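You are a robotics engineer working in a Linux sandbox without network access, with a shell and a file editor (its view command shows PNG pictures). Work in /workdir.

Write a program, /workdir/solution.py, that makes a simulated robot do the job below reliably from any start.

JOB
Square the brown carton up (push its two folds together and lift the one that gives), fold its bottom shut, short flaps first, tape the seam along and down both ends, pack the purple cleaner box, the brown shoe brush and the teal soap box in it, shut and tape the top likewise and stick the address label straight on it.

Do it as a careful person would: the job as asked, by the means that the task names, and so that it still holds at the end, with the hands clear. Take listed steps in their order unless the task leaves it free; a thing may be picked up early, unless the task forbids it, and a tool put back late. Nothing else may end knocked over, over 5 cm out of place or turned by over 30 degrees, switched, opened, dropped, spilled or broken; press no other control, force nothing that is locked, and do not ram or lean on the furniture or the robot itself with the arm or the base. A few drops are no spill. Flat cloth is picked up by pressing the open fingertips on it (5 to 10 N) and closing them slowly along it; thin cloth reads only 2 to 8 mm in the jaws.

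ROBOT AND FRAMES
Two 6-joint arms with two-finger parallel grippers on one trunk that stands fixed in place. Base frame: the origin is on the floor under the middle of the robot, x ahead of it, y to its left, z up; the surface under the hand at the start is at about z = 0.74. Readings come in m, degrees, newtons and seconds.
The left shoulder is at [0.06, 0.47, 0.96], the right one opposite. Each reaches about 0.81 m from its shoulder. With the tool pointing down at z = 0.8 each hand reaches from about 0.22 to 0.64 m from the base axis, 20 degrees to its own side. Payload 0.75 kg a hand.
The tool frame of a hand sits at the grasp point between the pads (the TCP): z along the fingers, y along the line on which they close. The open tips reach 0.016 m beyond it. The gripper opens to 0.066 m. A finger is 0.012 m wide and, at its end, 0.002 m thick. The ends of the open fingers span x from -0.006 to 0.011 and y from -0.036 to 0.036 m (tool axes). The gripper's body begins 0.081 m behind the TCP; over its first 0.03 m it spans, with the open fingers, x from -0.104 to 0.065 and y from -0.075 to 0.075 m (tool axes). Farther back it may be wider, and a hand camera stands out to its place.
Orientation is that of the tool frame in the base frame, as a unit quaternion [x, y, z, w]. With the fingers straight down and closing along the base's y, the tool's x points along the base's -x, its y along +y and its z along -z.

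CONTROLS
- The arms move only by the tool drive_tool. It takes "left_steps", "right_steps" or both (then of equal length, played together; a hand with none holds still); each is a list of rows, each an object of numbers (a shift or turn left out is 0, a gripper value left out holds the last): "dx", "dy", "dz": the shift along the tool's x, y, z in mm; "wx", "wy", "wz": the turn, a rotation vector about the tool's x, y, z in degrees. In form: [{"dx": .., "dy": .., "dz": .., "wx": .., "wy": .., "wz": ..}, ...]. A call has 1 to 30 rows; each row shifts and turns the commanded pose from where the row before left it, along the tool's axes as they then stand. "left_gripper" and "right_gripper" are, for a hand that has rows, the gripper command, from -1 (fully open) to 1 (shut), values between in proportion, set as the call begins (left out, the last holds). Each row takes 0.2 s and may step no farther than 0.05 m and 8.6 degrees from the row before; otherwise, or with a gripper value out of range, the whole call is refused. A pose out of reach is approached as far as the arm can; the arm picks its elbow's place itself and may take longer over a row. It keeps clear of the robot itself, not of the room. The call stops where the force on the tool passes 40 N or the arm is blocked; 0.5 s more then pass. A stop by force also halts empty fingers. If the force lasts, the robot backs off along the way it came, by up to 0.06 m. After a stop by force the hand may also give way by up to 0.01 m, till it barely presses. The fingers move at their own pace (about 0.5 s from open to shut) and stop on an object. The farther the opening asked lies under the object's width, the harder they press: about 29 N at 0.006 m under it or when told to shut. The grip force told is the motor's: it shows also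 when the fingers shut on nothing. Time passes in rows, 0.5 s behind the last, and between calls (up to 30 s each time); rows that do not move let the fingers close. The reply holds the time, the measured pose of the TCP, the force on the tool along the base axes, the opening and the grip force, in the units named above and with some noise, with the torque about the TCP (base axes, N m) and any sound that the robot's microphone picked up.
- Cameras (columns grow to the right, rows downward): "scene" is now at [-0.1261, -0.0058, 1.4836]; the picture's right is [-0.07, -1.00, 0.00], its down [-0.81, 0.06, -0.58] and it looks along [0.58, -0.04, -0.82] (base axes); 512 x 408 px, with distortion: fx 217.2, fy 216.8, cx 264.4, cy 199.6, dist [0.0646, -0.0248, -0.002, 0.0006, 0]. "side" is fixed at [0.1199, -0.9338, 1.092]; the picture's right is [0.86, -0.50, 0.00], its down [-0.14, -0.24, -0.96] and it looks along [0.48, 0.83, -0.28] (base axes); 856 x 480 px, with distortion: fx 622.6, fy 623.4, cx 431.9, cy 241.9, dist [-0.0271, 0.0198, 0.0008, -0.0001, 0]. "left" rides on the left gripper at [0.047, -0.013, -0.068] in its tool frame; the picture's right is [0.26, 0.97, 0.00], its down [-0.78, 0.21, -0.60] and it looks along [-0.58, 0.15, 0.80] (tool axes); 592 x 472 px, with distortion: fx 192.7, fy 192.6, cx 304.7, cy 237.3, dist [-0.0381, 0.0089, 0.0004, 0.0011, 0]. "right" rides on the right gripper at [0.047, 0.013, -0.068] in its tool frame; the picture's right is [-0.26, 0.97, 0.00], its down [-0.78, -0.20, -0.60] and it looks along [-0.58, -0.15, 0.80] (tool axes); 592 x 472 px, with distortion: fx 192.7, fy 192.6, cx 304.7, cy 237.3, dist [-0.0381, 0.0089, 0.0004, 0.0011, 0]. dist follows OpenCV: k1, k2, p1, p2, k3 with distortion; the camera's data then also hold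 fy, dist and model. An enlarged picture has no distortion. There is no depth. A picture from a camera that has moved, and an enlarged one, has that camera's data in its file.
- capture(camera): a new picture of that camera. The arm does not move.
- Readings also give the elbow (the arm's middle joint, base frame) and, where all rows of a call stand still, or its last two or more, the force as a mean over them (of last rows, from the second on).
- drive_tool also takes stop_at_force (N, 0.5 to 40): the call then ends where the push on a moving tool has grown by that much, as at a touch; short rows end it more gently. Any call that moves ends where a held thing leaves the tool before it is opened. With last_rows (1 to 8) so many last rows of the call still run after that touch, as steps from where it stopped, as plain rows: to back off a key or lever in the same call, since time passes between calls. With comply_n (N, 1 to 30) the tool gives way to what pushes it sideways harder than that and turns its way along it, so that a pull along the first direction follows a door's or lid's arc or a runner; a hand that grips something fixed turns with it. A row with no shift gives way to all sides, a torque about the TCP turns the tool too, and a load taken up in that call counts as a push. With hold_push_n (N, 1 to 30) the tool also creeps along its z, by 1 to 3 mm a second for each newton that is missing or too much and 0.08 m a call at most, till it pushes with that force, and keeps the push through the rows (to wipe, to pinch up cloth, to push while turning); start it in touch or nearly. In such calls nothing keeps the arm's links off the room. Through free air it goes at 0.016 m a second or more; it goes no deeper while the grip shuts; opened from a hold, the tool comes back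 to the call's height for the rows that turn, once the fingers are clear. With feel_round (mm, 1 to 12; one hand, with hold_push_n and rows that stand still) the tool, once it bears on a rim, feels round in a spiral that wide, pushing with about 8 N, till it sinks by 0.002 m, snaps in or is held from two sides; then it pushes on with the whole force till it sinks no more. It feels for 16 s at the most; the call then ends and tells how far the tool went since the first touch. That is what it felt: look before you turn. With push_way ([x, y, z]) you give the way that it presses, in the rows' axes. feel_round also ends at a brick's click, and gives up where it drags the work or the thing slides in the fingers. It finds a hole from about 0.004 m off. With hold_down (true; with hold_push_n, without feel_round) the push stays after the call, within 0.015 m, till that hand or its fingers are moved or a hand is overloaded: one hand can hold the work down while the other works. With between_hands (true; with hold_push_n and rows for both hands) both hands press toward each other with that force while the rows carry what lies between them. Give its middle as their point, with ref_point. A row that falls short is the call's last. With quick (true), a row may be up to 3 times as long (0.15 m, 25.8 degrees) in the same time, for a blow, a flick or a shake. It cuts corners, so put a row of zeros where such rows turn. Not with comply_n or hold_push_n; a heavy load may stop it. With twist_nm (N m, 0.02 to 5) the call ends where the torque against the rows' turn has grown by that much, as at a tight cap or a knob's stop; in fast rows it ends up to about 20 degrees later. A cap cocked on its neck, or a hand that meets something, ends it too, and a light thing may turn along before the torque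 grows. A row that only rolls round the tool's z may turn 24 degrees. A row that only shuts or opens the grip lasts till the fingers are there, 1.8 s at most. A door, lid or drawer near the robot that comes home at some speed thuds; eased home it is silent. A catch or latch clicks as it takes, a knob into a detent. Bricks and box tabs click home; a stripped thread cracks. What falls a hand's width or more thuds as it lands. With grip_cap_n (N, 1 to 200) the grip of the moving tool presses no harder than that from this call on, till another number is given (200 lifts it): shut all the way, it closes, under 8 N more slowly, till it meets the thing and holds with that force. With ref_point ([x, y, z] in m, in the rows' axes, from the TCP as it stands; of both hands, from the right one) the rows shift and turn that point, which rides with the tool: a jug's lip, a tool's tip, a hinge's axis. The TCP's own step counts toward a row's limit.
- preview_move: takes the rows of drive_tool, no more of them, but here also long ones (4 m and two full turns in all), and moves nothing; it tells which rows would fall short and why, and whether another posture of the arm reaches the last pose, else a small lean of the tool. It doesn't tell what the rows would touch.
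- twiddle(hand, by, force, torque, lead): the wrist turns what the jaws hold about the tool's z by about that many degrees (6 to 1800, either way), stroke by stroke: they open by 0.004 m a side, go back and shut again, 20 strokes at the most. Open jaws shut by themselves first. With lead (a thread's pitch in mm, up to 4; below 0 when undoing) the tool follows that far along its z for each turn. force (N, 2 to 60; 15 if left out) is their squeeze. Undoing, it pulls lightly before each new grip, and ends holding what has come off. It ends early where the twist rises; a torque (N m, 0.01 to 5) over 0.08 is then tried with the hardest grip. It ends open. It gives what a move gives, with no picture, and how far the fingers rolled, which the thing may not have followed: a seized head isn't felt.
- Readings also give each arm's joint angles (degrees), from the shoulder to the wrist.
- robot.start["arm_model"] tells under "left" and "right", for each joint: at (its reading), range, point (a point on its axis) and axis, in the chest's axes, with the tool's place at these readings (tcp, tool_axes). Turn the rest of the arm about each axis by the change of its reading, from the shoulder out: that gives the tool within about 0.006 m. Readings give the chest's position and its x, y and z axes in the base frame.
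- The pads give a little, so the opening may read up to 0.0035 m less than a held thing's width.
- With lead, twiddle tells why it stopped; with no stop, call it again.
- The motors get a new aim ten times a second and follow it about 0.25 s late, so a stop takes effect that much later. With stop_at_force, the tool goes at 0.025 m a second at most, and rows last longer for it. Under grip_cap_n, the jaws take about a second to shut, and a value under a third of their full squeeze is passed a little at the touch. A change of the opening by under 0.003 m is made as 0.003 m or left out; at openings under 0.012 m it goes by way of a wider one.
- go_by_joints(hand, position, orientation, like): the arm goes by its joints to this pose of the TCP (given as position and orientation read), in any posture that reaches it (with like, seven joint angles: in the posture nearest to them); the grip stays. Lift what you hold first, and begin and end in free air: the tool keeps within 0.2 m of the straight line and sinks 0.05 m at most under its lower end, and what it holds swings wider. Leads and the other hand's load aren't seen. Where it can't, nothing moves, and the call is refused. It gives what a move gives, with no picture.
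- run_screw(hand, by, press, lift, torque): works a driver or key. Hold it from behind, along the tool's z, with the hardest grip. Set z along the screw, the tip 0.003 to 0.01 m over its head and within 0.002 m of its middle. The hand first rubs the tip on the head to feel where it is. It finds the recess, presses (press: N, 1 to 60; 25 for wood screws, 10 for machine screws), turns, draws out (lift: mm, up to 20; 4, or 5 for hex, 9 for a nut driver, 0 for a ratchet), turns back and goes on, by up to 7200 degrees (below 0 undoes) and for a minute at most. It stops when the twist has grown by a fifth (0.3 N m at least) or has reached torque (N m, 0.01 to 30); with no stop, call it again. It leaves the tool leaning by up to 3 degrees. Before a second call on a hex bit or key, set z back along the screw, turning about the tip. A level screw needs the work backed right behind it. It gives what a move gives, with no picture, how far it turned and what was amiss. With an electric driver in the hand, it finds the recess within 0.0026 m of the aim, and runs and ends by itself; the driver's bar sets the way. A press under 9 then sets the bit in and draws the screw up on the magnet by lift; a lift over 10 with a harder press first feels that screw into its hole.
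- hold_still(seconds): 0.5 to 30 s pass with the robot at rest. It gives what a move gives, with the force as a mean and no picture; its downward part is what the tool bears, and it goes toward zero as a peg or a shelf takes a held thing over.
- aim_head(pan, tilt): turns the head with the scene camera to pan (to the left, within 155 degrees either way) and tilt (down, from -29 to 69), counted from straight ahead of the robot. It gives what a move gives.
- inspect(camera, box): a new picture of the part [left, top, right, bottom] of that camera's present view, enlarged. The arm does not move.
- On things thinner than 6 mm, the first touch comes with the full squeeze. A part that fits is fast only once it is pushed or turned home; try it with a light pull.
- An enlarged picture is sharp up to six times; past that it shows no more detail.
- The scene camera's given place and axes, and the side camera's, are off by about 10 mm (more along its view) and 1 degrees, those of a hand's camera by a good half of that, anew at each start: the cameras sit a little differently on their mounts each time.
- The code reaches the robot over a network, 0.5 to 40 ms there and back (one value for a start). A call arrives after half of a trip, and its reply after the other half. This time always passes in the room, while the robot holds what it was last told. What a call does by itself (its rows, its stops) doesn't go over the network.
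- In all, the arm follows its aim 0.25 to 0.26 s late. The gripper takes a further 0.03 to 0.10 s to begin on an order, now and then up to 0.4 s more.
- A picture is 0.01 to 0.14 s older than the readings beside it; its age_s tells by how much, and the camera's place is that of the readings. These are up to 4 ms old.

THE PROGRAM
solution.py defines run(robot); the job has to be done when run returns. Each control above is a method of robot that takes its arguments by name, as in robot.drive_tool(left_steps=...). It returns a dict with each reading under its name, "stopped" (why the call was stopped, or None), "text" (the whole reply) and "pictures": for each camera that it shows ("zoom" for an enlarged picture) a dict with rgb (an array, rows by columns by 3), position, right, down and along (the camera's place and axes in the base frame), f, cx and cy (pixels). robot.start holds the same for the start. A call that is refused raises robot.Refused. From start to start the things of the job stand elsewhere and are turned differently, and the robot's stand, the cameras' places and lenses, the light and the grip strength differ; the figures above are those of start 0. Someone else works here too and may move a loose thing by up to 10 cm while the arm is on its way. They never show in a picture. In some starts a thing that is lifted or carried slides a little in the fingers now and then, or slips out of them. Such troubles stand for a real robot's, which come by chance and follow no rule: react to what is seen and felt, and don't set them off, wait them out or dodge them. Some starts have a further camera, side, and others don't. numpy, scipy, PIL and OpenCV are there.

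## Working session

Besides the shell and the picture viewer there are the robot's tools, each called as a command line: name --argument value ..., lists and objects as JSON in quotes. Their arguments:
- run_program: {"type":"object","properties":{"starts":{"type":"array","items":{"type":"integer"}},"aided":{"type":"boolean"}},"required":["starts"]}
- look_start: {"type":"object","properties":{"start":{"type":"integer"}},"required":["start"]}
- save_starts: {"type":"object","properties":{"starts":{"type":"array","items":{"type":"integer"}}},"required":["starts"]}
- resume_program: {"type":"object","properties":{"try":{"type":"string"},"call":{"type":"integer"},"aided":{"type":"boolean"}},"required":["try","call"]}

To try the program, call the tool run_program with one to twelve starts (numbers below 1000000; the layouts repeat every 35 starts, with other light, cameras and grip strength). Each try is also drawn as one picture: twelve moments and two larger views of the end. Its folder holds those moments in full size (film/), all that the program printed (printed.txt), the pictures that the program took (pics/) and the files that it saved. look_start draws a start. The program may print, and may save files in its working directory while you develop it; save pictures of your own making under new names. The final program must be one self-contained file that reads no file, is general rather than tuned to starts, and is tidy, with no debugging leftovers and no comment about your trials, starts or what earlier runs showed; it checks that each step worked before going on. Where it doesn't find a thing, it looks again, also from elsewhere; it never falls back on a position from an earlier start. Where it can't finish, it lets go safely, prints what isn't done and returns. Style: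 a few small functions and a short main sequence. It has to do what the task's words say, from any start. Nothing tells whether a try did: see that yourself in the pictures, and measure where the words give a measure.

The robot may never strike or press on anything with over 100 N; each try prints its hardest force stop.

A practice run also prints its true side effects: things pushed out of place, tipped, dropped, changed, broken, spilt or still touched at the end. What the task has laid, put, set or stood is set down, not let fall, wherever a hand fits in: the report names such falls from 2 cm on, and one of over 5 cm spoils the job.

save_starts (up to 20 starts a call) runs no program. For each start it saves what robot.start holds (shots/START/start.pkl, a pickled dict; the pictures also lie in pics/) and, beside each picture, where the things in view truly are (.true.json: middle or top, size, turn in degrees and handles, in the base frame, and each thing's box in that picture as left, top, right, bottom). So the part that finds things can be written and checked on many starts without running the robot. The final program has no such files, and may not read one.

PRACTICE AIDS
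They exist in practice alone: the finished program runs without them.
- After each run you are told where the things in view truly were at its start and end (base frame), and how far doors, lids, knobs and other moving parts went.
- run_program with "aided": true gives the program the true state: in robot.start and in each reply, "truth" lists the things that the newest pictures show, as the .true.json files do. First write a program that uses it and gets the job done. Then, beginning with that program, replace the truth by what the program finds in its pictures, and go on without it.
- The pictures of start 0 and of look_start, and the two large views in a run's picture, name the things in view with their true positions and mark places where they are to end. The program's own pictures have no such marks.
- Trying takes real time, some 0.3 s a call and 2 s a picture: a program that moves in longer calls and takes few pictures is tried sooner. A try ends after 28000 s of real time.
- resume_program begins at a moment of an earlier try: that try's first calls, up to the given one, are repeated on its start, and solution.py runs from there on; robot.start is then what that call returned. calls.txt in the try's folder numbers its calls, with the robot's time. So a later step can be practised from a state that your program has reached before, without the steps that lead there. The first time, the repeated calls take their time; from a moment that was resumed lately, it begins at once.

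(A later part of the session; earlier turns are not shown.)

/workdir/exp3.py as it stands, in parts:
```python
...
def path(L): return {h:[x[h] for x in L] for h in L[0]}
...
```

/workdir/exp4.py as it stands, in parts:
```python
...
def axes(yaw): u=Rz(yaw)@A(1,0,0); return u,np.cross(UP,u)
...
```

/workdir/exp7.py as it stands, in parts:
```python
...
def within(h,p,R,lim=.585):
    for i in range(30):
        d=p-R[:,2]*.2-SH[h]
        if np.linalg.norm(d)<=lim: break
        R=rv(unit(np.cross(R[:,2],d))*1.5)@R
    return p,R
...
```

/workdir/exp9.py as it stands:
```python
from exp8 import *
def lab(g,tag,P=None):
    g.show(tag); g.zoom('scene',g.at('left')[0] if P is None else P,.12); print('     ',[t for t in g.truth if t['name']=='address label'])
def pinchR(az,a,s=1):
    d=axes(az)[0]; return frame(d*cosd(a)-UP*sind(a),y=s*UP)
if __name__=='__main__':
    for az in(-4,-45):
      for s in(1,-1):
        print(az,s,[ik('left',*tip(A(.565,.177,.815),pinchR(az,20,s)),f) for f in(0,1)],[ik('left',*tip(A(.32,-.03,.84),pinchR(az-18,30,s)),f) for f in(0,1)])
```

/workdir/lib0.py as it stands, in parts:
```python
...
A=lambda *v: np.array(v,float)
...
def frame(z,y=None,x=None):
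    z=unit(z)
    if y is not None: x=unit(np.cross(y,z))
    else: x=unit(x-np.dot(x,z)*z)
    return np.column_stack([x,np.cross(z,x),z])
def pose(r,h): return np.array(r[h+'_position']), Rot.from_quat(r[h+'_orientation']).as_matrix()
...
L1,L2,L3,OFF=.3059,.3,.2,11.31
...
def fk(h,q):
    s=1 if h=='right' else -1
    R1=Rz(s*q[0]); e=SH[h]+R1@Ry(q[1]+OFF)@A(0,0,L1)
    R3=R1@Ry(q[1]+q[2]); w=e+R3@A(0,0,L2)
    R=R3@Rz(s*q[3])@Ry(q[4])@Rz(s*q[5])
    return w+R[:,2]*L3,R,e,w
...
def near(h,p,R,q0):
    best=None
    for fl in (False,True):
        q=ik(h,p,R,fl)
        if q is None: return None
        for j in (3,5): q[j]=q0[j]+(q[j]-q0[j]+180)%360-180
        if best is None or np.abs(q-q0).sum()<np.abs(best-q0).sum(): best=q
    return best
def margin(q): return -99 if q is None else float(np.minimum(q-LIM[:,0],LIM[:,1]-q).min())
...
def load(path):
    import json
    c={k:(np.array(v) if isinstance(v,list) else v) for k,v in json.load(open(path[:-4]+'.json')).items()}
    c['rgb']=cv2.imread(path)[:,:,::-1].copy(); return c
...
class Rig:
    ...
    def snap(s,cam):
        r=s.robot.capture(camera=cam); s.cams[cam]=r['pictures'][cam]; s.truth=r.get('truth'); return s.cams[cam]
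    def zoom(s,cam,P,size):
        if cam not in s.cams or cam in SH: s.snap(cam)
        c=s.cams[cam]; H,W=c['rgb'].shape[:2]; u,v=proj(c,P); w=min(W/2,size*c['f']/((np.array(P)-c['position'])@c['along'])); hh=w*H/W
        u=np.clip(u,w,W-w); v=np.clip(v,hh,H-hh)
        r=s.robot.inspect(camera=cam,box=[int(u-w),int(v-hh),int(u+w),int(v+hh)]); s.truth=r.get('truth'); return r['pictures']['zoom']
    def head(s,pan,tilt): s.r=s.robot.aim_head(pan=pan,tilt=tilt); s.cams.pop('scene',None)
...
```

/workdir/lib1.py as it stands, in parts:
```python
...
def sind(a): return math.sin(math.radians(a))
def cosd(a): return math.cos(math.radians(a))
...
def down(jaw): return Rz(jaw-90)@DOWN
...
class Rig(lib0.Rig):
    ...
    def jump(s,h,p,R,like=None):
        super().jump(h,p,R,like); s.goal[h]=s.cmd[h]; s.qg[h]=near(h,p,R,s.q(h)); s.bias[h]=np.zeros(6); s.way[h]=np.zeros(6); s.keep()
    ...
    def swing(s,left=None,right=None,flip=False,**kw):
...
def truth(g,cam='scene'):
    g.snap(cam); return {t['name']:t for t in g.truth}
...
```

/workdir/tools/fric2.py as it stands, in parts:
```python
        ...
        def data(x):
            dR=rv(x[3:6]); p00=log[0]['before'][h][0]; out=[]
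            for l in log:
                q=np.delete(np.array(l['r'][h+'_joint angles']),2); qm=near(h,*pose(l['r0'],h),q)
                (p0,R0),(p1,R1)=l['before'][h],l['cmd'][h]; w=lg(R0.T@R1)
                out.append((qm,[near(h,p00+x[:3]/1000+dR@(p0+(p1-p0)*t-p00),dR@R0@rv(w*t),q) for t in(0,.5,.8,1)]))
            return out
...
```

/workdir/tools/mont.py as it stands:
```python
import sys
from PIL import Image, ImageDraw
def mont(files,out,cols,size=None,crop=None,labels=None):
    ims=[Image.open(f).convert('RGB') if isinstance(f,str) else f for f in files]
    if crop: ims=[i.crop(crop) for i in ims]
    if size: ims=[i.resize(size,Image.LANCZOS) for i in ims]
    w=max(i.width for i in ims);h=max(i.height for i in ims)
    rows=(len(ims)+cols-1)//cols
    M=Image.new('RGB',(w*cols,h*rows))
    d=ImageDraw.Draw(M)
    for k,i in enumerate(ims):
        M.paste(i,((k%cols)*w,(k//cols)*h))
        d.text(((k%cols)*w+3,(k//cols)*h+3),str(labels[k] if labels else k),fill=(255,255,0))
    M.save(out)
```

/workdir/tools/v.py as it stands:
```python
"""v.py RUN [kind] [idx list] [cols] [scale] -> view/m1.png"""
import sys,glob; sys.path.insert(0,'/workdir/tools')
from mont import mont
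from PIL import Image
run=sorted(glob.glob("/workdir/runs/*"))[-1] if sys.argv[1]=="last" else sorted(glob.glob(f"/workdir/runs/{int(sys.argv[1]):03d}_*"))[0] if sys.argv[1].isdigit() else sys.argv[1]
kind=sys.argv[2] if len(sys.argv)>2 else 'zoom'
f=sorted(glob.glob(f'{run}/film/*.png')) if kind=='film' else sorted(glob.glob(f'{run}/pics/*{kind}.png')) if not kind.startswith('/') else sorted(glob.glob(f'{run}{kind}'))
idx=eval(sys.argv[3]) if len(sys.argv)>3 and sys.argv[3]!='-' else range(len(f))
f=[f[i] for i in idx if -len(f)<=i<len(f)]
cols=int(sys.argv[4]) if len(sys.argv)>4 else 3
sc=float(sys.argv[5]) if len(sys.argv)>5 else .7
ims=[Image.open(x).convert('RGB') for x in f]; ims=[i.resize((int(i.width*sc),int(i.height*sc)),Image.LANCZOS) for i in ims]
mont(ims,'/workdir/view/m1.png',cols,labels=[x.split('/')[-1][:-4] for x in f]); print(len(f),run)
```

View /workdir/view/m1.png

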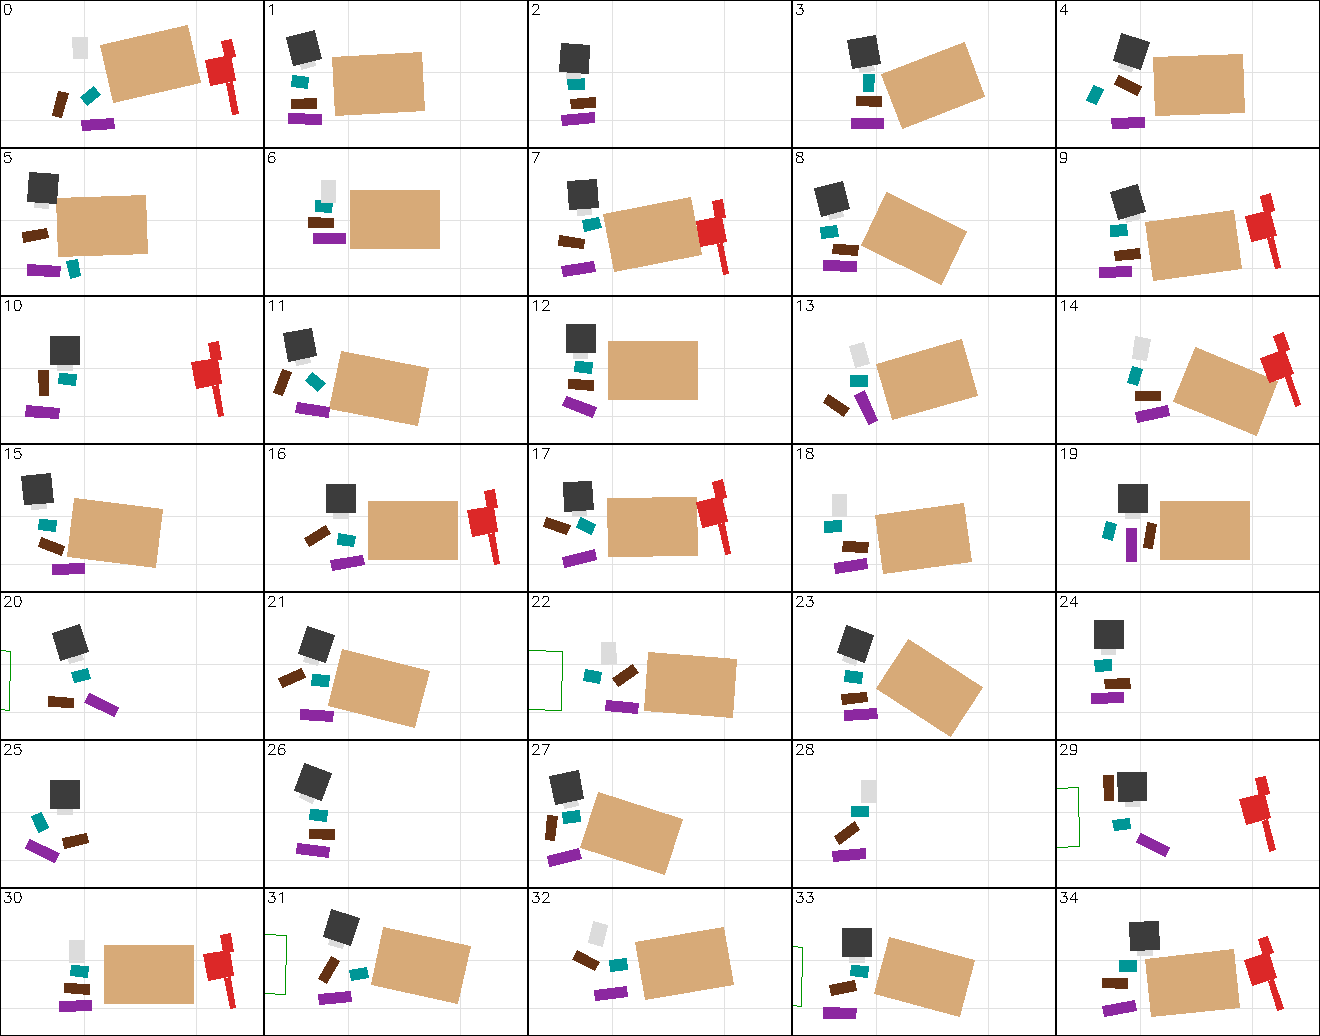

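```bash
cd /workdir; cat > solution.py <<'EOF'
import sys
sys.path.insert(0,'/workdir')
from exp9 import *
def rand(h,rng,zs):
    s=1 if h=='left' else -1
    while True:
        p=A(rng.uniform(.3,.52),s*rng.uniform(-.08,.25),rng.uniform(*zs)); t=rng.uniform(0,80); az=-s*rng.uniform(20,130)
        R=frame(axes(az)[0]*sind(t)-UP*cosd(t),x=A(-1,0,.1))@Rz(rng.uniform(-170,170)); q=ik(h,p,R)
        if margin(q)>8 and q[4]>15: return p,R
@guard
def run(robot):
    g=Rig(robot); D=[]; rng=np.random.default_rng(1); HOME={'left':(A(.28,.50,1.05),DOWN),'right':(A(.28,-.55,1.05),DOWN)}
    for h in SH: g.jump(h,*HOME[h])
    g.head(0,52); T=truth(g); D.append(('truth',T))
    for P in((.45,.2),(.45,-.15),(.45,-.5)): g.zoom('scene',A(*P,Z),.3); D.append(('truth',g.truth))
    try:
        for h,s in(('left',1),('right',-1)):
            for k in range(8):
                p=A((.32,.45)[k%2],s*(-.05,.15)[k//2%2]-.08,(.87,.96)[k//4]); R=frame(A(0,-s,-1),x=A(-1,0,0) if k%3 else A(0,-s,0))
                if margin(ik(h,p,R))<3: continue
                g.swing(**{h:(p,R)},**{'lg_' if s>0 else 'rg':1 if k%2 else -1},wait=2); c=g.zoom('scene',p,.125); D.append(('tip',h,g.r,c))
            g.swing(**{h:HOME[h]})
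        t=T['purple cleaner box']; c=A(*t['centre']); yaw=(t['yaw']+180)%180-180
        for h in SH:
            k='lg_' if h=='left' else 'rg'; p=A(c[0],c[1],.768); R=down(yaw+180) if h=='left' else down(yaw+180)
            R=max((down(yaw+90),down(yaw-90)),key=lambda R:margin(ik(h,p,R)))
            g.swing(**{h:(p+UP*.15,R),k:-1}); g.go(**{h:(p+UP*.05,R)},settle=1); g.go(**{h:(p,R)},mm=15,settle=1); g.go(**{k:1},wait=3); g.snap(h); D.append(('table',h,g.r,g.truth)); g.go(**{h:(p+UP*.22,R)})
            for i in range(30):
                P=rand(h,rng,(.93,1.02)); g.swing(**{h:P}); c2=g.snap(h); D.append(('held',h,g.r,g.truth))
            g.swing(**{h:(p+UP*.22,R)}); g.go(**{h:(p+UP*.03,R)}); g.go(**{h:(p,R)},mm=10,settle=1); g.snap(h); D.append(('table',h,g.r,g.truth)); g.go(**{k:-1},wait=2); g.go(**{h:(p+UP*.2,R)}); g.swing(**{h:HOME[h]})
    finally: pickle.dump(D,open('data.pkl','wb'))
EOF
```

```text
(no output)
```

run_program --starts '[14,20,29,34]' --aided true

```text
start 14: the program ran to its end; ended at 77 s after 44 calls; force stops 0; side effects: pk cleaner is still touched; picture: runs/069_start14/film.png
truly, at the start (base frame, m): brown carton middle [0.43, -0.288, 0.742], turned -112.0 degrees; purple cleaner box middle [0.308, -0.053, 0.761], turned -78.0 degrees; brown carton inside top [0.393, -0.273, 0.818], turned -112.0 degrees; brown shoe brush middle [0.383, -0.035, 0.756], turned -90.0 degrees; teal soap box middle [0.466, 0.02, 0.754], turned 163.0 degrees; address label middle [0.581, -0.005, 0.815], turned -99.0 degrees; brown carton back wall middle [0.374, -0.427, 0.751], turned to 178.0 degrees (shut 90.0, open 0.0); brown carton back bottom flap middle [0.296, -0.395, 0.751], turned to 0.0 degrees (shut 90.0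, open 0.0); brown carton back top flap middle [0.451, -0.458, 0.751], turned to 0.0 degrees (shut 90.0, open 0.0); brown carton right bottom flap middle [0.286, -0.429, 0.744], turned to -0.0 degrees (shut 90.0, open 0.0); brown carton left wall middle [0.443, -0.255, 0.748], turned to 2.0 degrees (shut 90.0, open 0.0); brown carton front bottom flap middle [0.352, -0.256, 0.742], turned to 0.0 degrees (shut 90.0, open 0.0); brown carton front top flap middle [0.507, -0.319, 0.742], turned to 0.0 degrees (shut 90.0, open 0.0); brown carton left bottom flap middle [0.369, -0.225, 0.748], turned to 0.0 degrees (shut 90.0, open 0.0); brown carton left top flap middle [0.517, -0.285, 0.748], turned to 0.0 degrees (shut 90.0, open 0.0); red tape gun middle [0.481, -0.591, 0.769], turned 20.0 degrees
truly, at the end (base frame, m): brown carton middle [0.43, -0.288, 0.742], turned -112.0 degrees; purple cleaner box middle [0.306, -0.054, 0.761], turned -78.0 degrees; brown carton inside top [0.393, -0.273, 0.818], turned -112.0 degrees; brown shoe brush middle [0.383, -0.035, 0.756], turned -90.0 degrees; teal soap box middle [0.466, 0.02, 0.754], turned 163.0 degrees; address label middle [0.581, -0.005, 0.815], turned -99.0 degrees; brown carton left bottom flap middle [0.369, -0.225, 0.748], turned to 0.0 degrees (shut 90.0, open 0.0); brown carton front bottom flap middle [0.352, -0.256, 0.742], turned to 0.0 degrees (shut 90.0, open 0.0); brown carton left wall middle [0.443, -0.255, 0.748], turned to 2.0 degrees (shut 90.0, open 0.0); brown carton left top flap middle [0.517, -0.285, 0.748], turned to 0.0 degrees (shut 90.0, open 0.0); label feeder middle [0.618, -0.011, 0.777], turned -99.0 degrees; brown carton right bottom flap middle [0.286, -0.429, 0.744], turned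 to -0.0 degrees (shut 90.0, open 0.0); brown carton front top flap middle [0.507, -0.319, 0.742], turned to 0.0 degrees (shut 90.0, open 0.0); brown carton back bottom flap middle [0.296, -0.395, 0.751], turned to 0.0 degrees (shut 90.0, open 0.0); brown carton back wall middle [0.374, -0.427, 0.751], turned to 178.0 degrees (shut 90.0, open 0.0); brown carton back top flap middle [0.451, -0.458, 0.751], turned to 0.0 degrees (shut 90.0, open 0.0)
truly, parts that move: brown carton back wall turns from 90 (shut) to 0 (open) degrees: 178 at the start, 178 to 178 on the way, 178 at the end; brown carton back bottom flap turns from 90 (shut) to 0 (open) degrees: 0 at the start, 0 to 0 on the way, 0 at the end; brown carton back top flap turns from 90 (shut) to 0 (open) degrees: 0 at the start, 0 to 0 on the way, 0 at the end; brown carton right bottom flap turns from 90 (shut) to 0 (open) degrees: -0 at the start, -0 to -0 on the way, -0 at the end; brown carton left wall turns from 90 (shut) to 0 (open) degrees: 2 at the start, 2 to 2 on the way, 2 at the end; brown carton front bottom flap turns from 90 (shut) to 0 (open) degrees: 0 at the start, 0 to 0 on the way, 0 at the end; brown carton front top flap turns from 90 (shut) to 0 (open) degrees: 0 at the start, 0 to 0 on the way, 0 at the end; brown carton left bottom flap turns from 90 (shut) to 0 (open) degrees: 0 at the start, 0 to 0 on the way, 0 at the end
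HALT IK left way 0 row 4/6 None [ 0.308 -0.053  0.988]

start 20: the program ran to its end; ended at 67 s after 37 calls; force stops 0; side effects: none; picture: runs/069_start20/film.png
truly, at the start (base frame, m): purple cleaner box middle [0.33, -0.074, 0.761], turned 64.0 degrees; brown carton inside top [0.462, -0.174, 0.818], turned -96.0 degrees; brown shoe brush middle [0.341, 0.095, 0.756], turned -93.0 degrees; teal soap box middle [0.453, 0.012, 0.754], turned 104.0 degrees; address label middle [0.554, 0.046, 0.815], turned -73.0 degrees; brown carton left bottom flap middle [0.426, -0.135, 0.748], turned to 0.0 degrees (shut 90.0, open 0.0); brown carton front bottom flap middle [0.418, -0.169, 0.742], turned to 0.0 degrees (shut 90.0, open 0.0); label feeder middle [0.59, 0.057, 0.777], turned -73.0 degrees; brown carton back bottom flap middle [0.402, -0.318, 0.751], turned to 0.0 degrees (shut 90.0, open 0.0); brown carton left wall middle [0.505, -0.144, 0.748], turned to 2.0 degrees (shut 90.0, open 0.0); brown carton back wall middle [0.485, -0.327, 0.751], turned to 178.0 degrees (shut 90.0, open 0.0); brown carton left top flap middle [0.585, -0.152, 0.748], turned to 0.0 degrees (shut 90.0, open 0.0); brown carton front top flap middle [0.585, -0.188, 0.742], turned to 0.0 degrees (shut 90.0, open 0.0); brown carton back top flap middle [0.568, -0.337, 0.751], turned to 0.0 degrees (shut 90.0, open 0.0); folded teal t-shirt middle [0.428, 0.413, 0.771], turned -89.0 degrees; folded teal t-shirt middle [0.431, 0.417, 0.75], turned -91.0 degrees
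truly, at the end (base frame, m): purple cleaner box middle [0.33, -0.074, 0.761], turned 64.0 degrees; brown carton inside top [0.462, -0.174, 0.818], turned -96.0 degrees; brown shoe brush middle [0.341, 0.095, 0.756], turned -93.0 degrees; teal soap box middle [0.453, 0.012, 0.754], turned 104.0 degrees; address label middle [0.554, 0.046, 0.815], turned -73.0 degrees; yellow knob middle [0.313, -0.682, 0.75], turned 90.0 degrees; folded teal t-shirt middle [0.428, 0.413, 0.771], turned -89.0 degrees; red toe brush middle [0.404, -0.735, 0.786], turned -90.0 degrees; folded teal t-shirt middle [0.431, 0.417, 0.75], turned -91.0 degrees; red tape gun middle [0.455, -0.54, 0.769], turned 10.0 degrees; yellow knob middle [0.313, -0.75, 0.75], turned 90.0 degrees; brown carton right bottom flap middle [0.402, -0.354, 0.744], turned to -0.0 degrees (shut 90.0, open 0.0); spacer sleeve middle [0.308, -0.815, 0.759], turned 90.0 degrees; brown carton back bottom flap middle [0.402, -0.318, 0.751], turned to 0.0 degrees (shut 90.0, open 0.0); cream sole brush middle [0.538, -0.685, 0.758], turned -90.0 degrees; brown carton back wall middle [0.485, -0.327, 0.751], turned to 178.0 degrees (shut 90.0, open 0.0)
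truly, parts that move: brown carton left bottom flap turns from 90 (shut) to 0 (open) degrees: 0 at the start, 0 to 0 on the way, 0 at the end; brown carton front bottom flap turns from 90 (shut) to 0 (open) degrees: 0 at the start, 0 to 0 on the way, 0 at the end; brown carton back bottom flap turns from 90 (shut) to 0 (open) degrees: 0 at the start, 0 to 0 on the way, 0 at the end; brown carton left wall turns from 90 (shut) to 0 (open) degrees: 2 at the start, 2 to 2 on the way, 2 at the end; brown carton back wall turns from 90 (shut) to 0 (open) degrees: 178 at the start, 178 to 178 on the way, 178 at the end; brown carton left top flap turns from 90 (shut) to 0 (open) degrees: 0 at the start, 0 to 0 on the way, 0 at the end; brown carton front top flap turns from 90 (shut) to 0 (open) degrees: 0 at the start, 0 to 0 on the way, 0 at the end; brown carton back top flap turns from 90 (shut) to 0 (open) degrees: 0 at the start, 0 to 0 on the way, 0 at the end
HALT swing left None

start 29: the program ran to its end; ended at 66 s after 37 calls; force stops 0; side effects: none; picture: runs/069_start29/film.png
truly, at the start (base frame, m): purple cleaner box middle [0.362, -0.054, 0.761], turned -115.0 degrees; brown carton inside top [0.474, -0.161, 0.818], turned -94.0 degrees; brown shoe brush middle [0.6, 0.13, 0.756], turned 1.0 degrees; teal soap box middle [0.448, 0.076, 0.754], turned -83.0 degrees; address label middle [0.567, 0.031, 0.815], turned -89.0 degrees; brown carton back bottom flap middle [0.419, -0.307, 0.751], turned to 0.0 degrees (shut 90.0, open 0.0); brown carton front bottom flap middle [0.429, -0.158, 0.742], turned to 0.0 degrees (shut 90.0, open 0.0); brown carton left bottom flap middle [0.436, -0.123, 0.748], turned to 0.0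 degrees (shut 90.0, open 0.0); brown carton back wall middle [0.502, -0.313, 0.751], turned to 178.0 degrees (shut 90.0, open 0.0); brown carton left wall middle [0.516, -0.129, 0.748], turned to 2.0 degrees (shut 90.0, open 0.0); brown carton back top flap middle [0.586, -0.319, 0.751], turned to 0.0 degrees (shut 90.0, open 0.0); brown carton left top flap middle [0.595, -0.134, 0.748], turned to 0.0 degrees (shut 90.0, open 0.0); brown carton front top flap middle [0.597, -0.17, 0.742], turned to 0.0 degrees (shut 90.0, open 0.0); label feeder middle [0.605, 0.032, 0.777], turned -89.0 degrees; folded teal t-shirt middle [0.478, 0.363, 0.771], turned -89.0 degrees; red tape gun middle [0.484, -0.498, 0.769], turned 14.0 degrees
truly, at the end (base frame, m): purple cleaner box middle [0.362, -0.054, 0.761], turned -115.0 degrees; brown carton inside top [0.474, -0.161, 0.818], turned -94.0 degrees; brown shoe brush middle [0.6, 0.13, 0.756], turned 1.0 degrees; teal soap box middle [0.448, 0.076, 0.754], turned -83.0 degrees; address label middle [0.567, 0.031, 0.815], turned -89.0 degrees; yellow knob middle [0.363, -0.732, 0.75], turned 90.0 degrees; red tape gun middle [0.484, -0.498, 0.769], turned 14.0 degrees; folded teal t-shirt middle [0.478, 0.363, 0.771], turned -89.0 degrees; folded teal t-shirt middle [0.481, 0.367, 0.75], turned -91.0 degrees; red toe brush middle [0.454, -0.785, 0.786], turned -90.0 degrees; brown carton right bottom flap middle [0.42, -0.342, 0.744], turned to -0.0 degrees (shut 90.0, open 0.0); yellow knob middle [0.363, -0.8, 0.75], turned 90.0 degrees; brown carton back bottom flap middle [0.419, -0.307, 0.751], turned to 0.0 degrees (shut 90.0, open 0.0); spacer sleeve middle [0.358, -0.865, 0.759], turned 90.0 degrees; brown carton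 back wall middle [0.502, -0.313, 0.751], turned to 178.0 degrees (shut 90.0, open 0.0)
truly, parts that move: brown carton back bottom flap turns from 90 (shut) to 0 (open) degrees: 0 at the start, 0 to 0 on the way, 0 at the end; brown carton front bottom flap turns from 90 (shut) to 0 (open) degrees: 0 at the start, 0 to 0 on the way, 0 at the end; brown carton left bottom flap turns from 90 (shut) to 0 (open) degrees: 0 at the start, 0 to 0 on the way, 0 at the end; brown carton back wall turns from 90 (shut) to 0 (open) degrees: 178 at the start, 178 to 178 on the way, 178 at the end; brown carton left wall turns from 90 (shut) to 0 (open) degrees: 2 at the start, 2 to 2 on the way, 2 at the end; brown carton back top flap turns from 90 (shut) to 0 (open) degrees: 0 at the start, 0 to 0 on the way, 0 at the end; brown carton left top flap turns from 90 (shut) to 0 (open) degrees: 0 at the start, 0 to 0 on the way, 0 at the end; brown carton front top flap turns from 90 (shut) to 0 (open) degrees: 0 at the start, 0 to 0 on the way, 0 at the end
HALT swing left None

start 34: the program ran to its end; ended at 263 s after 123 calls; force stops 0; side effects: none; picture: runs/069_start34/film.png
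truly, at the start (base frame, m): brown carton middle [0.395, -0.144, 0.742], turned -84.0 degrees; purple cleaner box middle [0.298, 0.086, 0.761], turned -78.0 degrees; brown carton inside top [0.356, -0.149, 0.818], turned -84.0 degrees; brown shoe brush middle [0.404, 0.103, 0.756], turned -91.0 degrees; teal soap box middle [0.474, 0.051, 0.754], turned -91.0 degrees; address label middle [0.563, -0.019, 0.815], turned -88.0 degrees; brown carton front bottom flap middle [0.312, -0.154, 0.742], turned to 0.0 degrees (shut 90.0, open 0.0); brown carton left wall middle [0.391, -0.11, 0.748], turned to 2.0 degrees (shut 90.0, open 0.0); brown carton left bottom flap middle [0.312, -0.118, 0.748], turned to 0.0 degrees (shut 90.0, open 0.0); brown carton back wall middle [0.412, -0.293, 0.751], turned to 178.0 degrees (shut 90.0, open 0.0); brown carton back bottom flap middle [0.328, -0.303, 0.751], turned to 0.0 degrees (shut 90.0, open 0.0); brown carton front top flap middle [0.478, -0.135, 0.742], turned to 0.0 degrees (shut 90.0, open 0.0); brown carton left top flap middle [0.47, -0.101, 0.748], turned to 0.0 degrees (shut 90.0, open 0.0); brown carton back top flap middle [0.495, -0.284, 0.751], turned to 0.0 degrees (shut 90.0, open 0.0); label feeder middle [0.601, -0.018, 0.777], turned -88.0 degrees; red tape gun middle [0.434, -0.521, 0.769], turned 18.0 degrees
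truly, at the end (base frame, m): brown carton middle [0.395, -0.144, 0.742], turned -84.0 degrees; purple cleaner box middle [0.302, 0.085, 0.761], turned -77.0 degrees; brown carton inside top [0.356, -0.149, 0.818], turned -84.0 degrees; brown shoe brush middle [0.404, 0.103, 0.756], turned -91.0 degrees; teal soap box middle [0.474, 0.051, 0.754], turned -91.0 degrees; address label middle [0.563, -0.019, 0.815], turned -88.0 degrees; folded teal t-shirt middle [0.428, 0.413, 0.771], turned -89.0 degrees; yellow knob middle [0.313, -0.682, 0.75], turned 90.0 degrees; red tape gun middle [0.434, -0.521, 0.769], turned 18.0 degrees; red toe brush middle [0.404, -0.735, 0.786], turned -90.0 degrees; folded teal t-shirt middle [0.431, 0.417, 0.75], turned -91.0 degrees; yellow knob middle [0.313, -0.75, 0.75], turned 90.0 degrees; brown carton right bottom flap middle [0.336, -0.337, 0.744], turned to -0.0 degrees (shut 90.0, open 0.0); spacer sleeve middle [0.308, -0.815, 0.759], turned 90.0 degrees; brown carton back bottom flap middle [0.328, -0.303, 0.751], turned to 0.0 degrees (shut 90.0, open 0.0); brown carton right wall middle [0.416, -0.329, 0.744], turned to 2.0 degrees (shut 90.0, open 0.0)
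truly, parts that move: brown carton front bottom flap turns from 90 (shut) to 0 (open) degrees: 0 at the start, 0 to 0 on the way, 0 at the end; brown carton left wall turns from 90 (shut) to 0 (open) degrees: 2 at the start, 2 to 2 on the way, 2 at the end; brown carton left bottom flap turns from 90 (shut) to 0 (open) degrees: 0 at the start, 0 to 0 on the way, 0 at the end; brown carton back wall turns from 90 (shut) to 0 (open) degrees: 178 at the start, 178 to 178 on the way, 178 at the end; brown carton back bottom flap turns from 90 (shut) to 0 (open) degrees: 0 at the start, 0 to 0 on the way, 0 at the end; brown carton front top flap turns from 90 (shut) to 0 (open) degrees: 0 at the start, 0 to 0 on the way, 0 at the end; brown carton left top flap turns from 90 (shut) to 0 (open) degrees: 0 at the start, 0 to 0 on the way, 0 at the end; brown carton back top flap turns from 90 (shut) to 0 (open) degrees: 0 at the start, 0 to 0 on the way, 0 at the end
HALT swing right None
```

```bash
ls /workdir/runs | tail -4
```

```text
069_start14
069_start20
069_start29
069_start34
```

```bash
cd /workdir; for r in 069_start14 069_start20 069_start29 069_start34 064_start5 060_start5; do echo $r; ls -l --time-style=full-iso runs/$r/pics | awk 'NR>1{print $7}' | sort | sed -n '1p;$p'; ls -l --time-style=full-iso runs/$r | awk 'NR>1{print $7,$9}' | tr '\n' ' '; echo; done; nproc; uptime
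```

```text
069_start14
00:00:00.000000000
00:00:00.000000000
00:00:00.000000000 calls.txt 03:52:07.330751869 data.pkl 03:53:08.738754114 film 00:00:00.000000000 film.png 03:52:07.314271265 pics 03:52:07.330751869 printed.txt 03:52:05.755465828 rig.pkl 03:49:43.982742299 solution.py 
069_start20
00:00:00.000000000
00:00:00.000000000
00:00:00.000000000 calls.txt 03:51:46.206751097 data.pkl 03:52:05.914751818 film 00:00:00.000000000 film.png 03:51:41.804083506 pics 03:51:46.206751097 printed.txt 03:51:46.205023074 rig.pkl 03:49:46.638223640 solution.py 
069_start29
00:00:00.000000000
00:00:00.000000000
00:00:00.000000000 calls.txt 03:51:30.694750530 data.pkl 03:51:38.654750821 film 00:00:00.000000000 film.png 03:51:28.845798768 pics 03:51:30.694750530 printed.txt 03:51:30.693771868 rig.pkl 03:49:30.839123952 solution.py 
069_start34
00:00:00.000000000
00:00:00.000000000
00:00:00.000000000 calls.txt 03:59:59.382769122 data.pkl 04:00:18.574769824 film 00:00:00.000000000 film.png 03:59:55.687604378 pics 03:59:59.382769122 printed.txt 03:59:59.376894738 rig.pkl 03:49:48.011653178 solution.py 
064_start5
00:00:00.000000000
00:00:00.000000000
00:00:00.000000000 calls.txt 03:31:11.174705958 film 00:00:00.000000000 film.png 03:30:13.297225527 pics 03:30:12.218703803 printed.txt 03:30:10.211634951 rig.pkl 03:24:06.692206238 solution.py 
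060_start5
00:00:00.000000000
00:00:00.000000000
00:00:00.000000000 calls.txt 03:01:23.266640611 film 00:00:00.000000000 film.png 03:00:49.912200833 pics 03:00:49.926639393 printed.txt 03:00:49.415199802 rig.pkl 02:52:47.668903337 solution.py 
2
 04:00:54 up  4:51,  0 users,  load average: 0.05, 0.01, 0.00
```

```bash
cd /workdir
cat > tools/err.py <<'EOF'
import sys; sys.path.insert(0,'/workdir')
from lib1 import *
from scipy.optimize import least_squares
D=pickle.load(open('/workdir/runs/069_start34/data.pkl','rb'))
X=[]
for d in D:
    if d[0] in('held','table'):
        t=[t for t in d[3] if t['name']=='purple cleaner box']
        if not t: continue
        t=t[0]; p,R=pose(d[2],d[1]); q=np.delete(np.array(d[2][d[1]+'_joint angles']),2); c=A(*t['centre']); X.append((q,p,R,c,t))
        print(d[0],p,np.round(R[:,2],2),np.round(q),'in tool',np.round(R.T@(c-p)*1000),'fk err',np.round((fk(d[1],q)[0]-p)*1000,1))
h='left'
def f0(x): return np.concatenate([c-p-R@x[:3]-x[3:] for q,p,R,c,t in X])*1000
r=least_squares(f0,np.zeros(6)); print(r.x*1000,r.fun.reshape(-1,3).std(0)); print(np.round(r.fun.reshape(-1,3).T).astype(int))
def f1(x):
    o=[]
    for q,p,R,c,t in X:
        q=near(h,p,R,q); p2,R2=fk(h,q+x[3:9])[:2]; o.append(c-p2-R2@x[:3])
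    return np.r_[np.concatenate(o)*1000,x[3:9]*.3]
r=least_squares(f1,np.zeros(9)); print(r.x[:3]*1000,r.x[3:],r.fun[:-6].reshape(-1,3).std(0))
def f2(x):
    o=[]
    for q,p,R,c,t in X:
        q=near(h,p,R,q); up,fo=sind(q[1]+OFF),sind(q[1]+q[2]); t5=fo*cosd(q[4])+cosd(q[1]+q[2])*cosd(q[3])*sind(q[4]); g5=fo*cosd(q[3])*cosd(q[4])+cosd(q[1]+q[2])*sind(q[4]); g4=-fo*sind(q[3])*sind(q[4])
        p2,R2=fk(h,q+x[3:9]+A(0,x[9]*(1.17*up+.68*fo+.16*t5),x[10]*(.32*fo+.13*t5),x[11]*g4,x[12]*g5,0))[:2]; o.append(c-p2-R2@x[:3]-x[13:16])
    return np.r_[np.concatenate(o)*1000,x[3:13]*.3,x[13:16]*100]
r=least_squares(f2,np.zeros(16)); print(r.x[:3]*1000,r.x[3:13],r.x[13:]*1000,r.fun[:-13].reshape(-1,3).std(0))
EOF
python tools/err.py
```

```text
table [0.3   0.083 0.774] [ 0.   -0.01 -1.  ] [ 58.  36.  94.   0.  49. -19.] in tool [ 3.  1. 12.] fk err [ 0.1 -0.6 -0.2]
held [0.413 0.235 0.943] [ 0.57 -0.79 -0.24] [ 18.   8. 142. 134.  52. -45.] in tool [ 1. -0. 10.] fk err [ 0.4 -0.5 -0.1]
held [0.373 0.181 0.96 ] [ 0.49 -0.34 -0.8 ] [ 46.  -3. 121. -14.  26.  98.] in tool [ 0.  2. 11.] fk err [ 0.6 -0.4  0.2]
held [0.344 0.007 0.997] [ 0.1  -0.36 -0.93] [  56.   23.   73.    8.   63. -106.] in tool [ 1. -2. 13.] fk err [ 0.6 -0.3 -0.6]
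held [0.512 0.161 0.976] [ 0.29 -0.23 -0.93] [  34.   24.   75.    2.   59. -123.] in tool [ 1. -1. 12.] fk err [ 0.3  0.1 -0.5]
held [ 0.415 -0.04   0.983] [ 0.04 -0.88 -0.47] [  44.   30.   81.   72.   40. -139.] in tool [ 2. -2. 12.] fk err [ 0.3 -0.6  0.4]
held [0.309 0.095 0.972] [-0.   -0.09 -1.  ] [ 55.  16.  85.   3.  74. -65.] in tool [ 1. -1. 12.] fk err [ 0.1 -0.3 -0.6]
held [0.432 0.007 1.004] [ 0.16 -0.63 -0.76] [ 45.  26.  74.  27.  48. -46.] in tool [ 2. -0. 12.] fk err [ 0.2 -0.2 -0.1]
held [ 0.344 -0.052  1.005] [-0.41 -0.83 -0.37] [44. 36. 71. 73. 68. 15.] in tool [-0.  3. 12.] fk err [ 0.5 -0.1 -0.4]
held [ 0.362 -0.077  0.986] [-0.31 -0.78 -0.54] [47. 40. 60. 59. 63. 95.] in tool [-3.  0. 12.] fk err [-0.1 -0.3 -0.2]
held [0.348 0.131 1.002] [ 0.78 -0.58 -0.22] [  60.   -2.  138. -142.   38. -118.] in tool [ 0.  1. 11.] fk err [ 0.1 -0.9  0. ]
held [0.482 0.214 0.989] [-0.09 -0.32 -0.94] [ 24.  25.  71.  20.  82. 121.] in tool [-1. -0. 11.] fk err [ 0.5 -0.5 -0.5]
held [0.324 0.129 0.965] [-0.02 -0.84 -0.53] [ 33.   4. 123.  78.  48.   6.] in tool [-0.  2. 11.] fk err [ 0.5 -0.6  0. ]
held [0.491 0.131 1.002] [ 0.08 -0.45 -0.89] [ 31.  26.  68.  22.  69. 133.] in tool [-1. -1. 12.] fk err [ 0.1 -0.6 -0.4]
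held [ 0.453 -0.037  0.963] [-0.03 -0.55 -0.83] [45. 48. 39. 26. 71. 59.] in tool [-0.  2. 13.] fk err [-0.2 -0.3 -0.8]
held [0.43  0.199 0.995] [ 0.18 -0.46 -0.87] [ 28.   6. 100.  24.  53.  68.] in tool [-0.  1. 12.] fk err [-0.  -0.4 -0.3]
held [ 0.325 -0.013  0.954] [ 0.25 -0.34 -0.91] [62. 24. 80. -4. 51. 44.] in tool [ 1.  2. 14.] fk err [ 0.1 -0.3 -1.2]
held [0.513 0.178 0.997] [ 0.06 -0.87 -0.49] [  15.   24.   88.   67.   63. -150.] in tool [ 1. -1. 11.] fk err [ 0.3 -0.  -0.8]
held [0.412 0.18  0.957] [ 0.19 -0.86 -0.48] [ 21.   9. 121.  86.  47.  88.] in tool [-1. -0. 11.] fk err [ 0.1 -0.6 -0.4]
held [0.513 0.054 0.953] [ 0.77 -0.51 -0.38] [  46.   27.   98. -133.   17.  129.] in tool [ 1.  0. 11.] fk err [ 0.1 -0.6  0. ]
held [0.342 0.049 0.952] [ 0.43 -0.82 -0.38] [ 53.  11. 125. 158.  25. 120.] in tool [ 1. -2. 11.] fk err [ 0.4 -0.6 -0.1]
held [0.437 0.151 0.975] [ 0.18 -0.37 -0.91] [  36.   14.   91.   14.   54. -115.] in tool [ 0. -1. 12.] fk err [ 0.3 -0.1 -0.5]
held [0.343 0.247 0.999] [-0.   -0.48 -0.88] [ 24.  -7. 114.  30.  63.  56.] in tool [-1.  1. 11.] fk err [ 0.4 -0.4 -0.1]
held [0.383 0.088 0.93 ] [-0.38 -0.51 -0.77] [35. 31. 79. 41. 76. 92.] in tool [-1. -0. 12.] fk err [ 0.2 -0.5 -0.2]
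held [0.464 0.068 0.949] [ 0.88 -0.36 -0.3 ] [  56.   24.  107. -120.   37.  -92.] in tool [-1.  1. 11.] fk err [ 0.4 -0.1 -0.7]
held [0.38  0.173 0.934] [ 0.29 -0.51 -0.81] [ 37.   3. 120.  31.  28.  29.] in tool [ 0.  2. 12.] fk err [ 0.3 -0.7  0. ]
held [ 0.329 -0.004  0.978] [-0.15 -0.49 -0.86] [52. 26. 74. 28. 64.  8.] in tool [ 0.  2. 13.] fk err [ 0.5 -0.4 -0.5]
held [0.491 0.165 0.982] [-0.11 -0.37 -0.92] [ 27.  32.  62.  22.  83. 111.] in tool [-1. -0. 12.] fk err [ 0.6 -0.1 -0. ]
held [0.317 0.24  0.979] [ 0.19 -0.86 -0.47] [ 15. -12. 142.  82.  52. -69.] in tool [ 1.  0. 11.] fk err [ 0.2 -0.4 -0.3]
held [ 0.308 -0.016  0.988] [ 0.56 -0.43 -0.71] [ 71.  16.  94. -41.  38. -41.] in tool [ 0. -3. 13.] fk err [ 0.6 -0.3 -0.6]
held [ 0.311 -0.021  0.944] [ 0.24 -0.63 -0.74] [ 61.  18.  99.  16.  22. -98.] in tool [ 1. -4. 13.] fk err [ 0.2 -0.2 -0.8]
table [0.301 0.083 0.773] [ 0.01 -0.02 -1.  ] [ 58.  36.  94.   0.  49. -20.] in tool [ 3.  2. 12.] fk err [ 0.3 -0.1 -0.5]
[ 0.44  -0.092 11.356 -0.125  1.145 -1.431] [0.496 0.575 0.983]
[[ 1 -1 -1  0  0  0  0  0  0  0 -1  0  0  0  0  0  1  0  0 -1 -1  0  1  0  0  0  1  0  0  0 -1  1]
 [ 1 -1  0  0  0  0  0  0  0  0  0  0  0  0  0  0  0  0 -1  0  0  0  0  0  0  0 -1  0 -1  0  1  2]
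 [ 1  2  1 -1  1 -1  0  0 -2 -1  0  1  0  0 -1  1 -1  1  1  1  0  0  1  0  0  0 -1  0  1 -2 -2  0]]
[ 0.378 -0.04  10.123] [-0.04   0.3   -0.063 -0.085  0.235  0.   ] [0.503 0.503 0.75 ]
[ 0.231 -0.005 10.051] [ 0.095  0.417 -0.029 -0.163  0.186 -0.    -0.028  0.289 -0.269 -0.14 ] [1.189 0.504 1.332] [0.467 0.378 0.748]
```

```bash
cd /workdir; cat >> tools/err.py <<'EOF'
print()
q,p,R,c,t=X[0]; B0=R.T@Rz(t['yaw']); print(t)
for q,p,R,c,t in X[1:]:
    B=R@B0; print('pred tilt %.1f yaw %.1f | true'%(math.degrees(math.acos(B[2,2])),math.degrees(math.atan2(B[1,0],B[0,0]))),t['tilt'],t['yaw'],'ext %.3f %.3f'%(np.abs(B[2])@A(.135,.042,.042),t['foot_top_z'][1]-t['foot_top_z'][0]))
EOF
python tools/err.py | tail -33
```

```text
{'name': 'purple cleaner box', 'centre': [0.301, 0.086, 0.762], 'size': [0.135, 0.042, 0.042], 'yaw': -78.0, 'tilt': 0, 'foot_top_z': [0.741, 0.783]}
pred tilt 76.1 yaw 40.8 | true 76 41.0 ext 0.097 0.097
pred tilt 36.2 yaw 43.5 | true 36 44.0 ext 0.075 0.078
pred tilt 22.2 yaw -160.8 | true 21 -161.0 ext 0.056 0.056
pred tilt 22.3 yaw -154.8 | true 21 -155.0 ext 0.079 0.077
pred tilt 61.5 yaw -154.2 | true 61 -155.0 ext 0.126 0.126
pred tilt 4.6 yaw -120.2 | true 4 -120.0 ext 0.053 0.052
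pred tilt 40.1 yaw -80.4 | true 40 -80.0 ext 0.121 0.121
pred tilt 68.7 yaw -17.6 | true 68 -17.0 ext 0.104 0.104
pred tilt 58.0 yaw 68.1 | true 57 69.0 ext 0.137 0.136
pred tilt 76.9 yaw 52.4 | true 77 53.0 ext 0.055 0.056
pred tilt 20.2 yaw 99.7 | true 19 100.0 ext 0.088 0.086
pred tilt 57.9 yaw 13.6 | true 57 15.0 ext 0.108 0.108
pred tilt 27.7 yaw 107.0 | true 26 108.0 ext 0.102 0.099
pred tilt 33.6 yaw 13.5 | true 33 15.0 ext 0.084 0.083
pred tilt 29.6 yaw 46.2 | true 29 47.0 ext 0.088 0.086
pred tilt 24.3 yaw -19.3 | true 25 -19.0 ext 0.094 0.095
pred tilt 60.1 yaw -152.5 | true 60 -153.0 ext 0.124 0.125
pred tilt 62.1 yaw 150.8 | true 61 151.0 ext 0.143 0.142
pred tilt 66.7 yaw -60.7 | true 67 -60.0 ext 0.146 0.146
pred tilt 67.6 yaw -147.3 | true 67 -148.0 ext 0.079 0.081
pred tilt 24.3 yaw -146.4 | true 24 -146.0 ext 0.062 0.063
pred tilt 29.1 yaw 38.3 | true 28 40.0 ext 0.097 0.096
pred tilt 40.2 yaw 73.2 | true 39 74.0 ext 0.123 0.122
pred tilt 72.7 yaw 81.7 | true 72 83.0 ext 0.127 0.127
pred tilt 35.6 yaw 17.4 | true 35 19.0 ext 0.076 0.076
pred tilt 30.4 yaw -33.7 | true 30 -32.0 ext 0.077 0.077
pred tilt 23.4 yaw 85.9 | true 22 87.0 ext 0.094 0.092
pred tilt 61.2 yaw -9.8 | true 62 -8.0 ext 0.124 0.123
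pred tilt 45.4 yaw -135.6 | true 45 -135.0 ext 0.081 0.079
pred tilt 42.5 yaw -149.8 | true 42 -149.0 ext 0.077 0.079
pred tilt 0.5 yaw -79.1 | true 0 -77.0 ext 0.043 0.042
```

```bash
cd /workdir; python tools/v.py runs/069_start20 zoom - 5 0.55
```

```text
17 runs/069_start20
```

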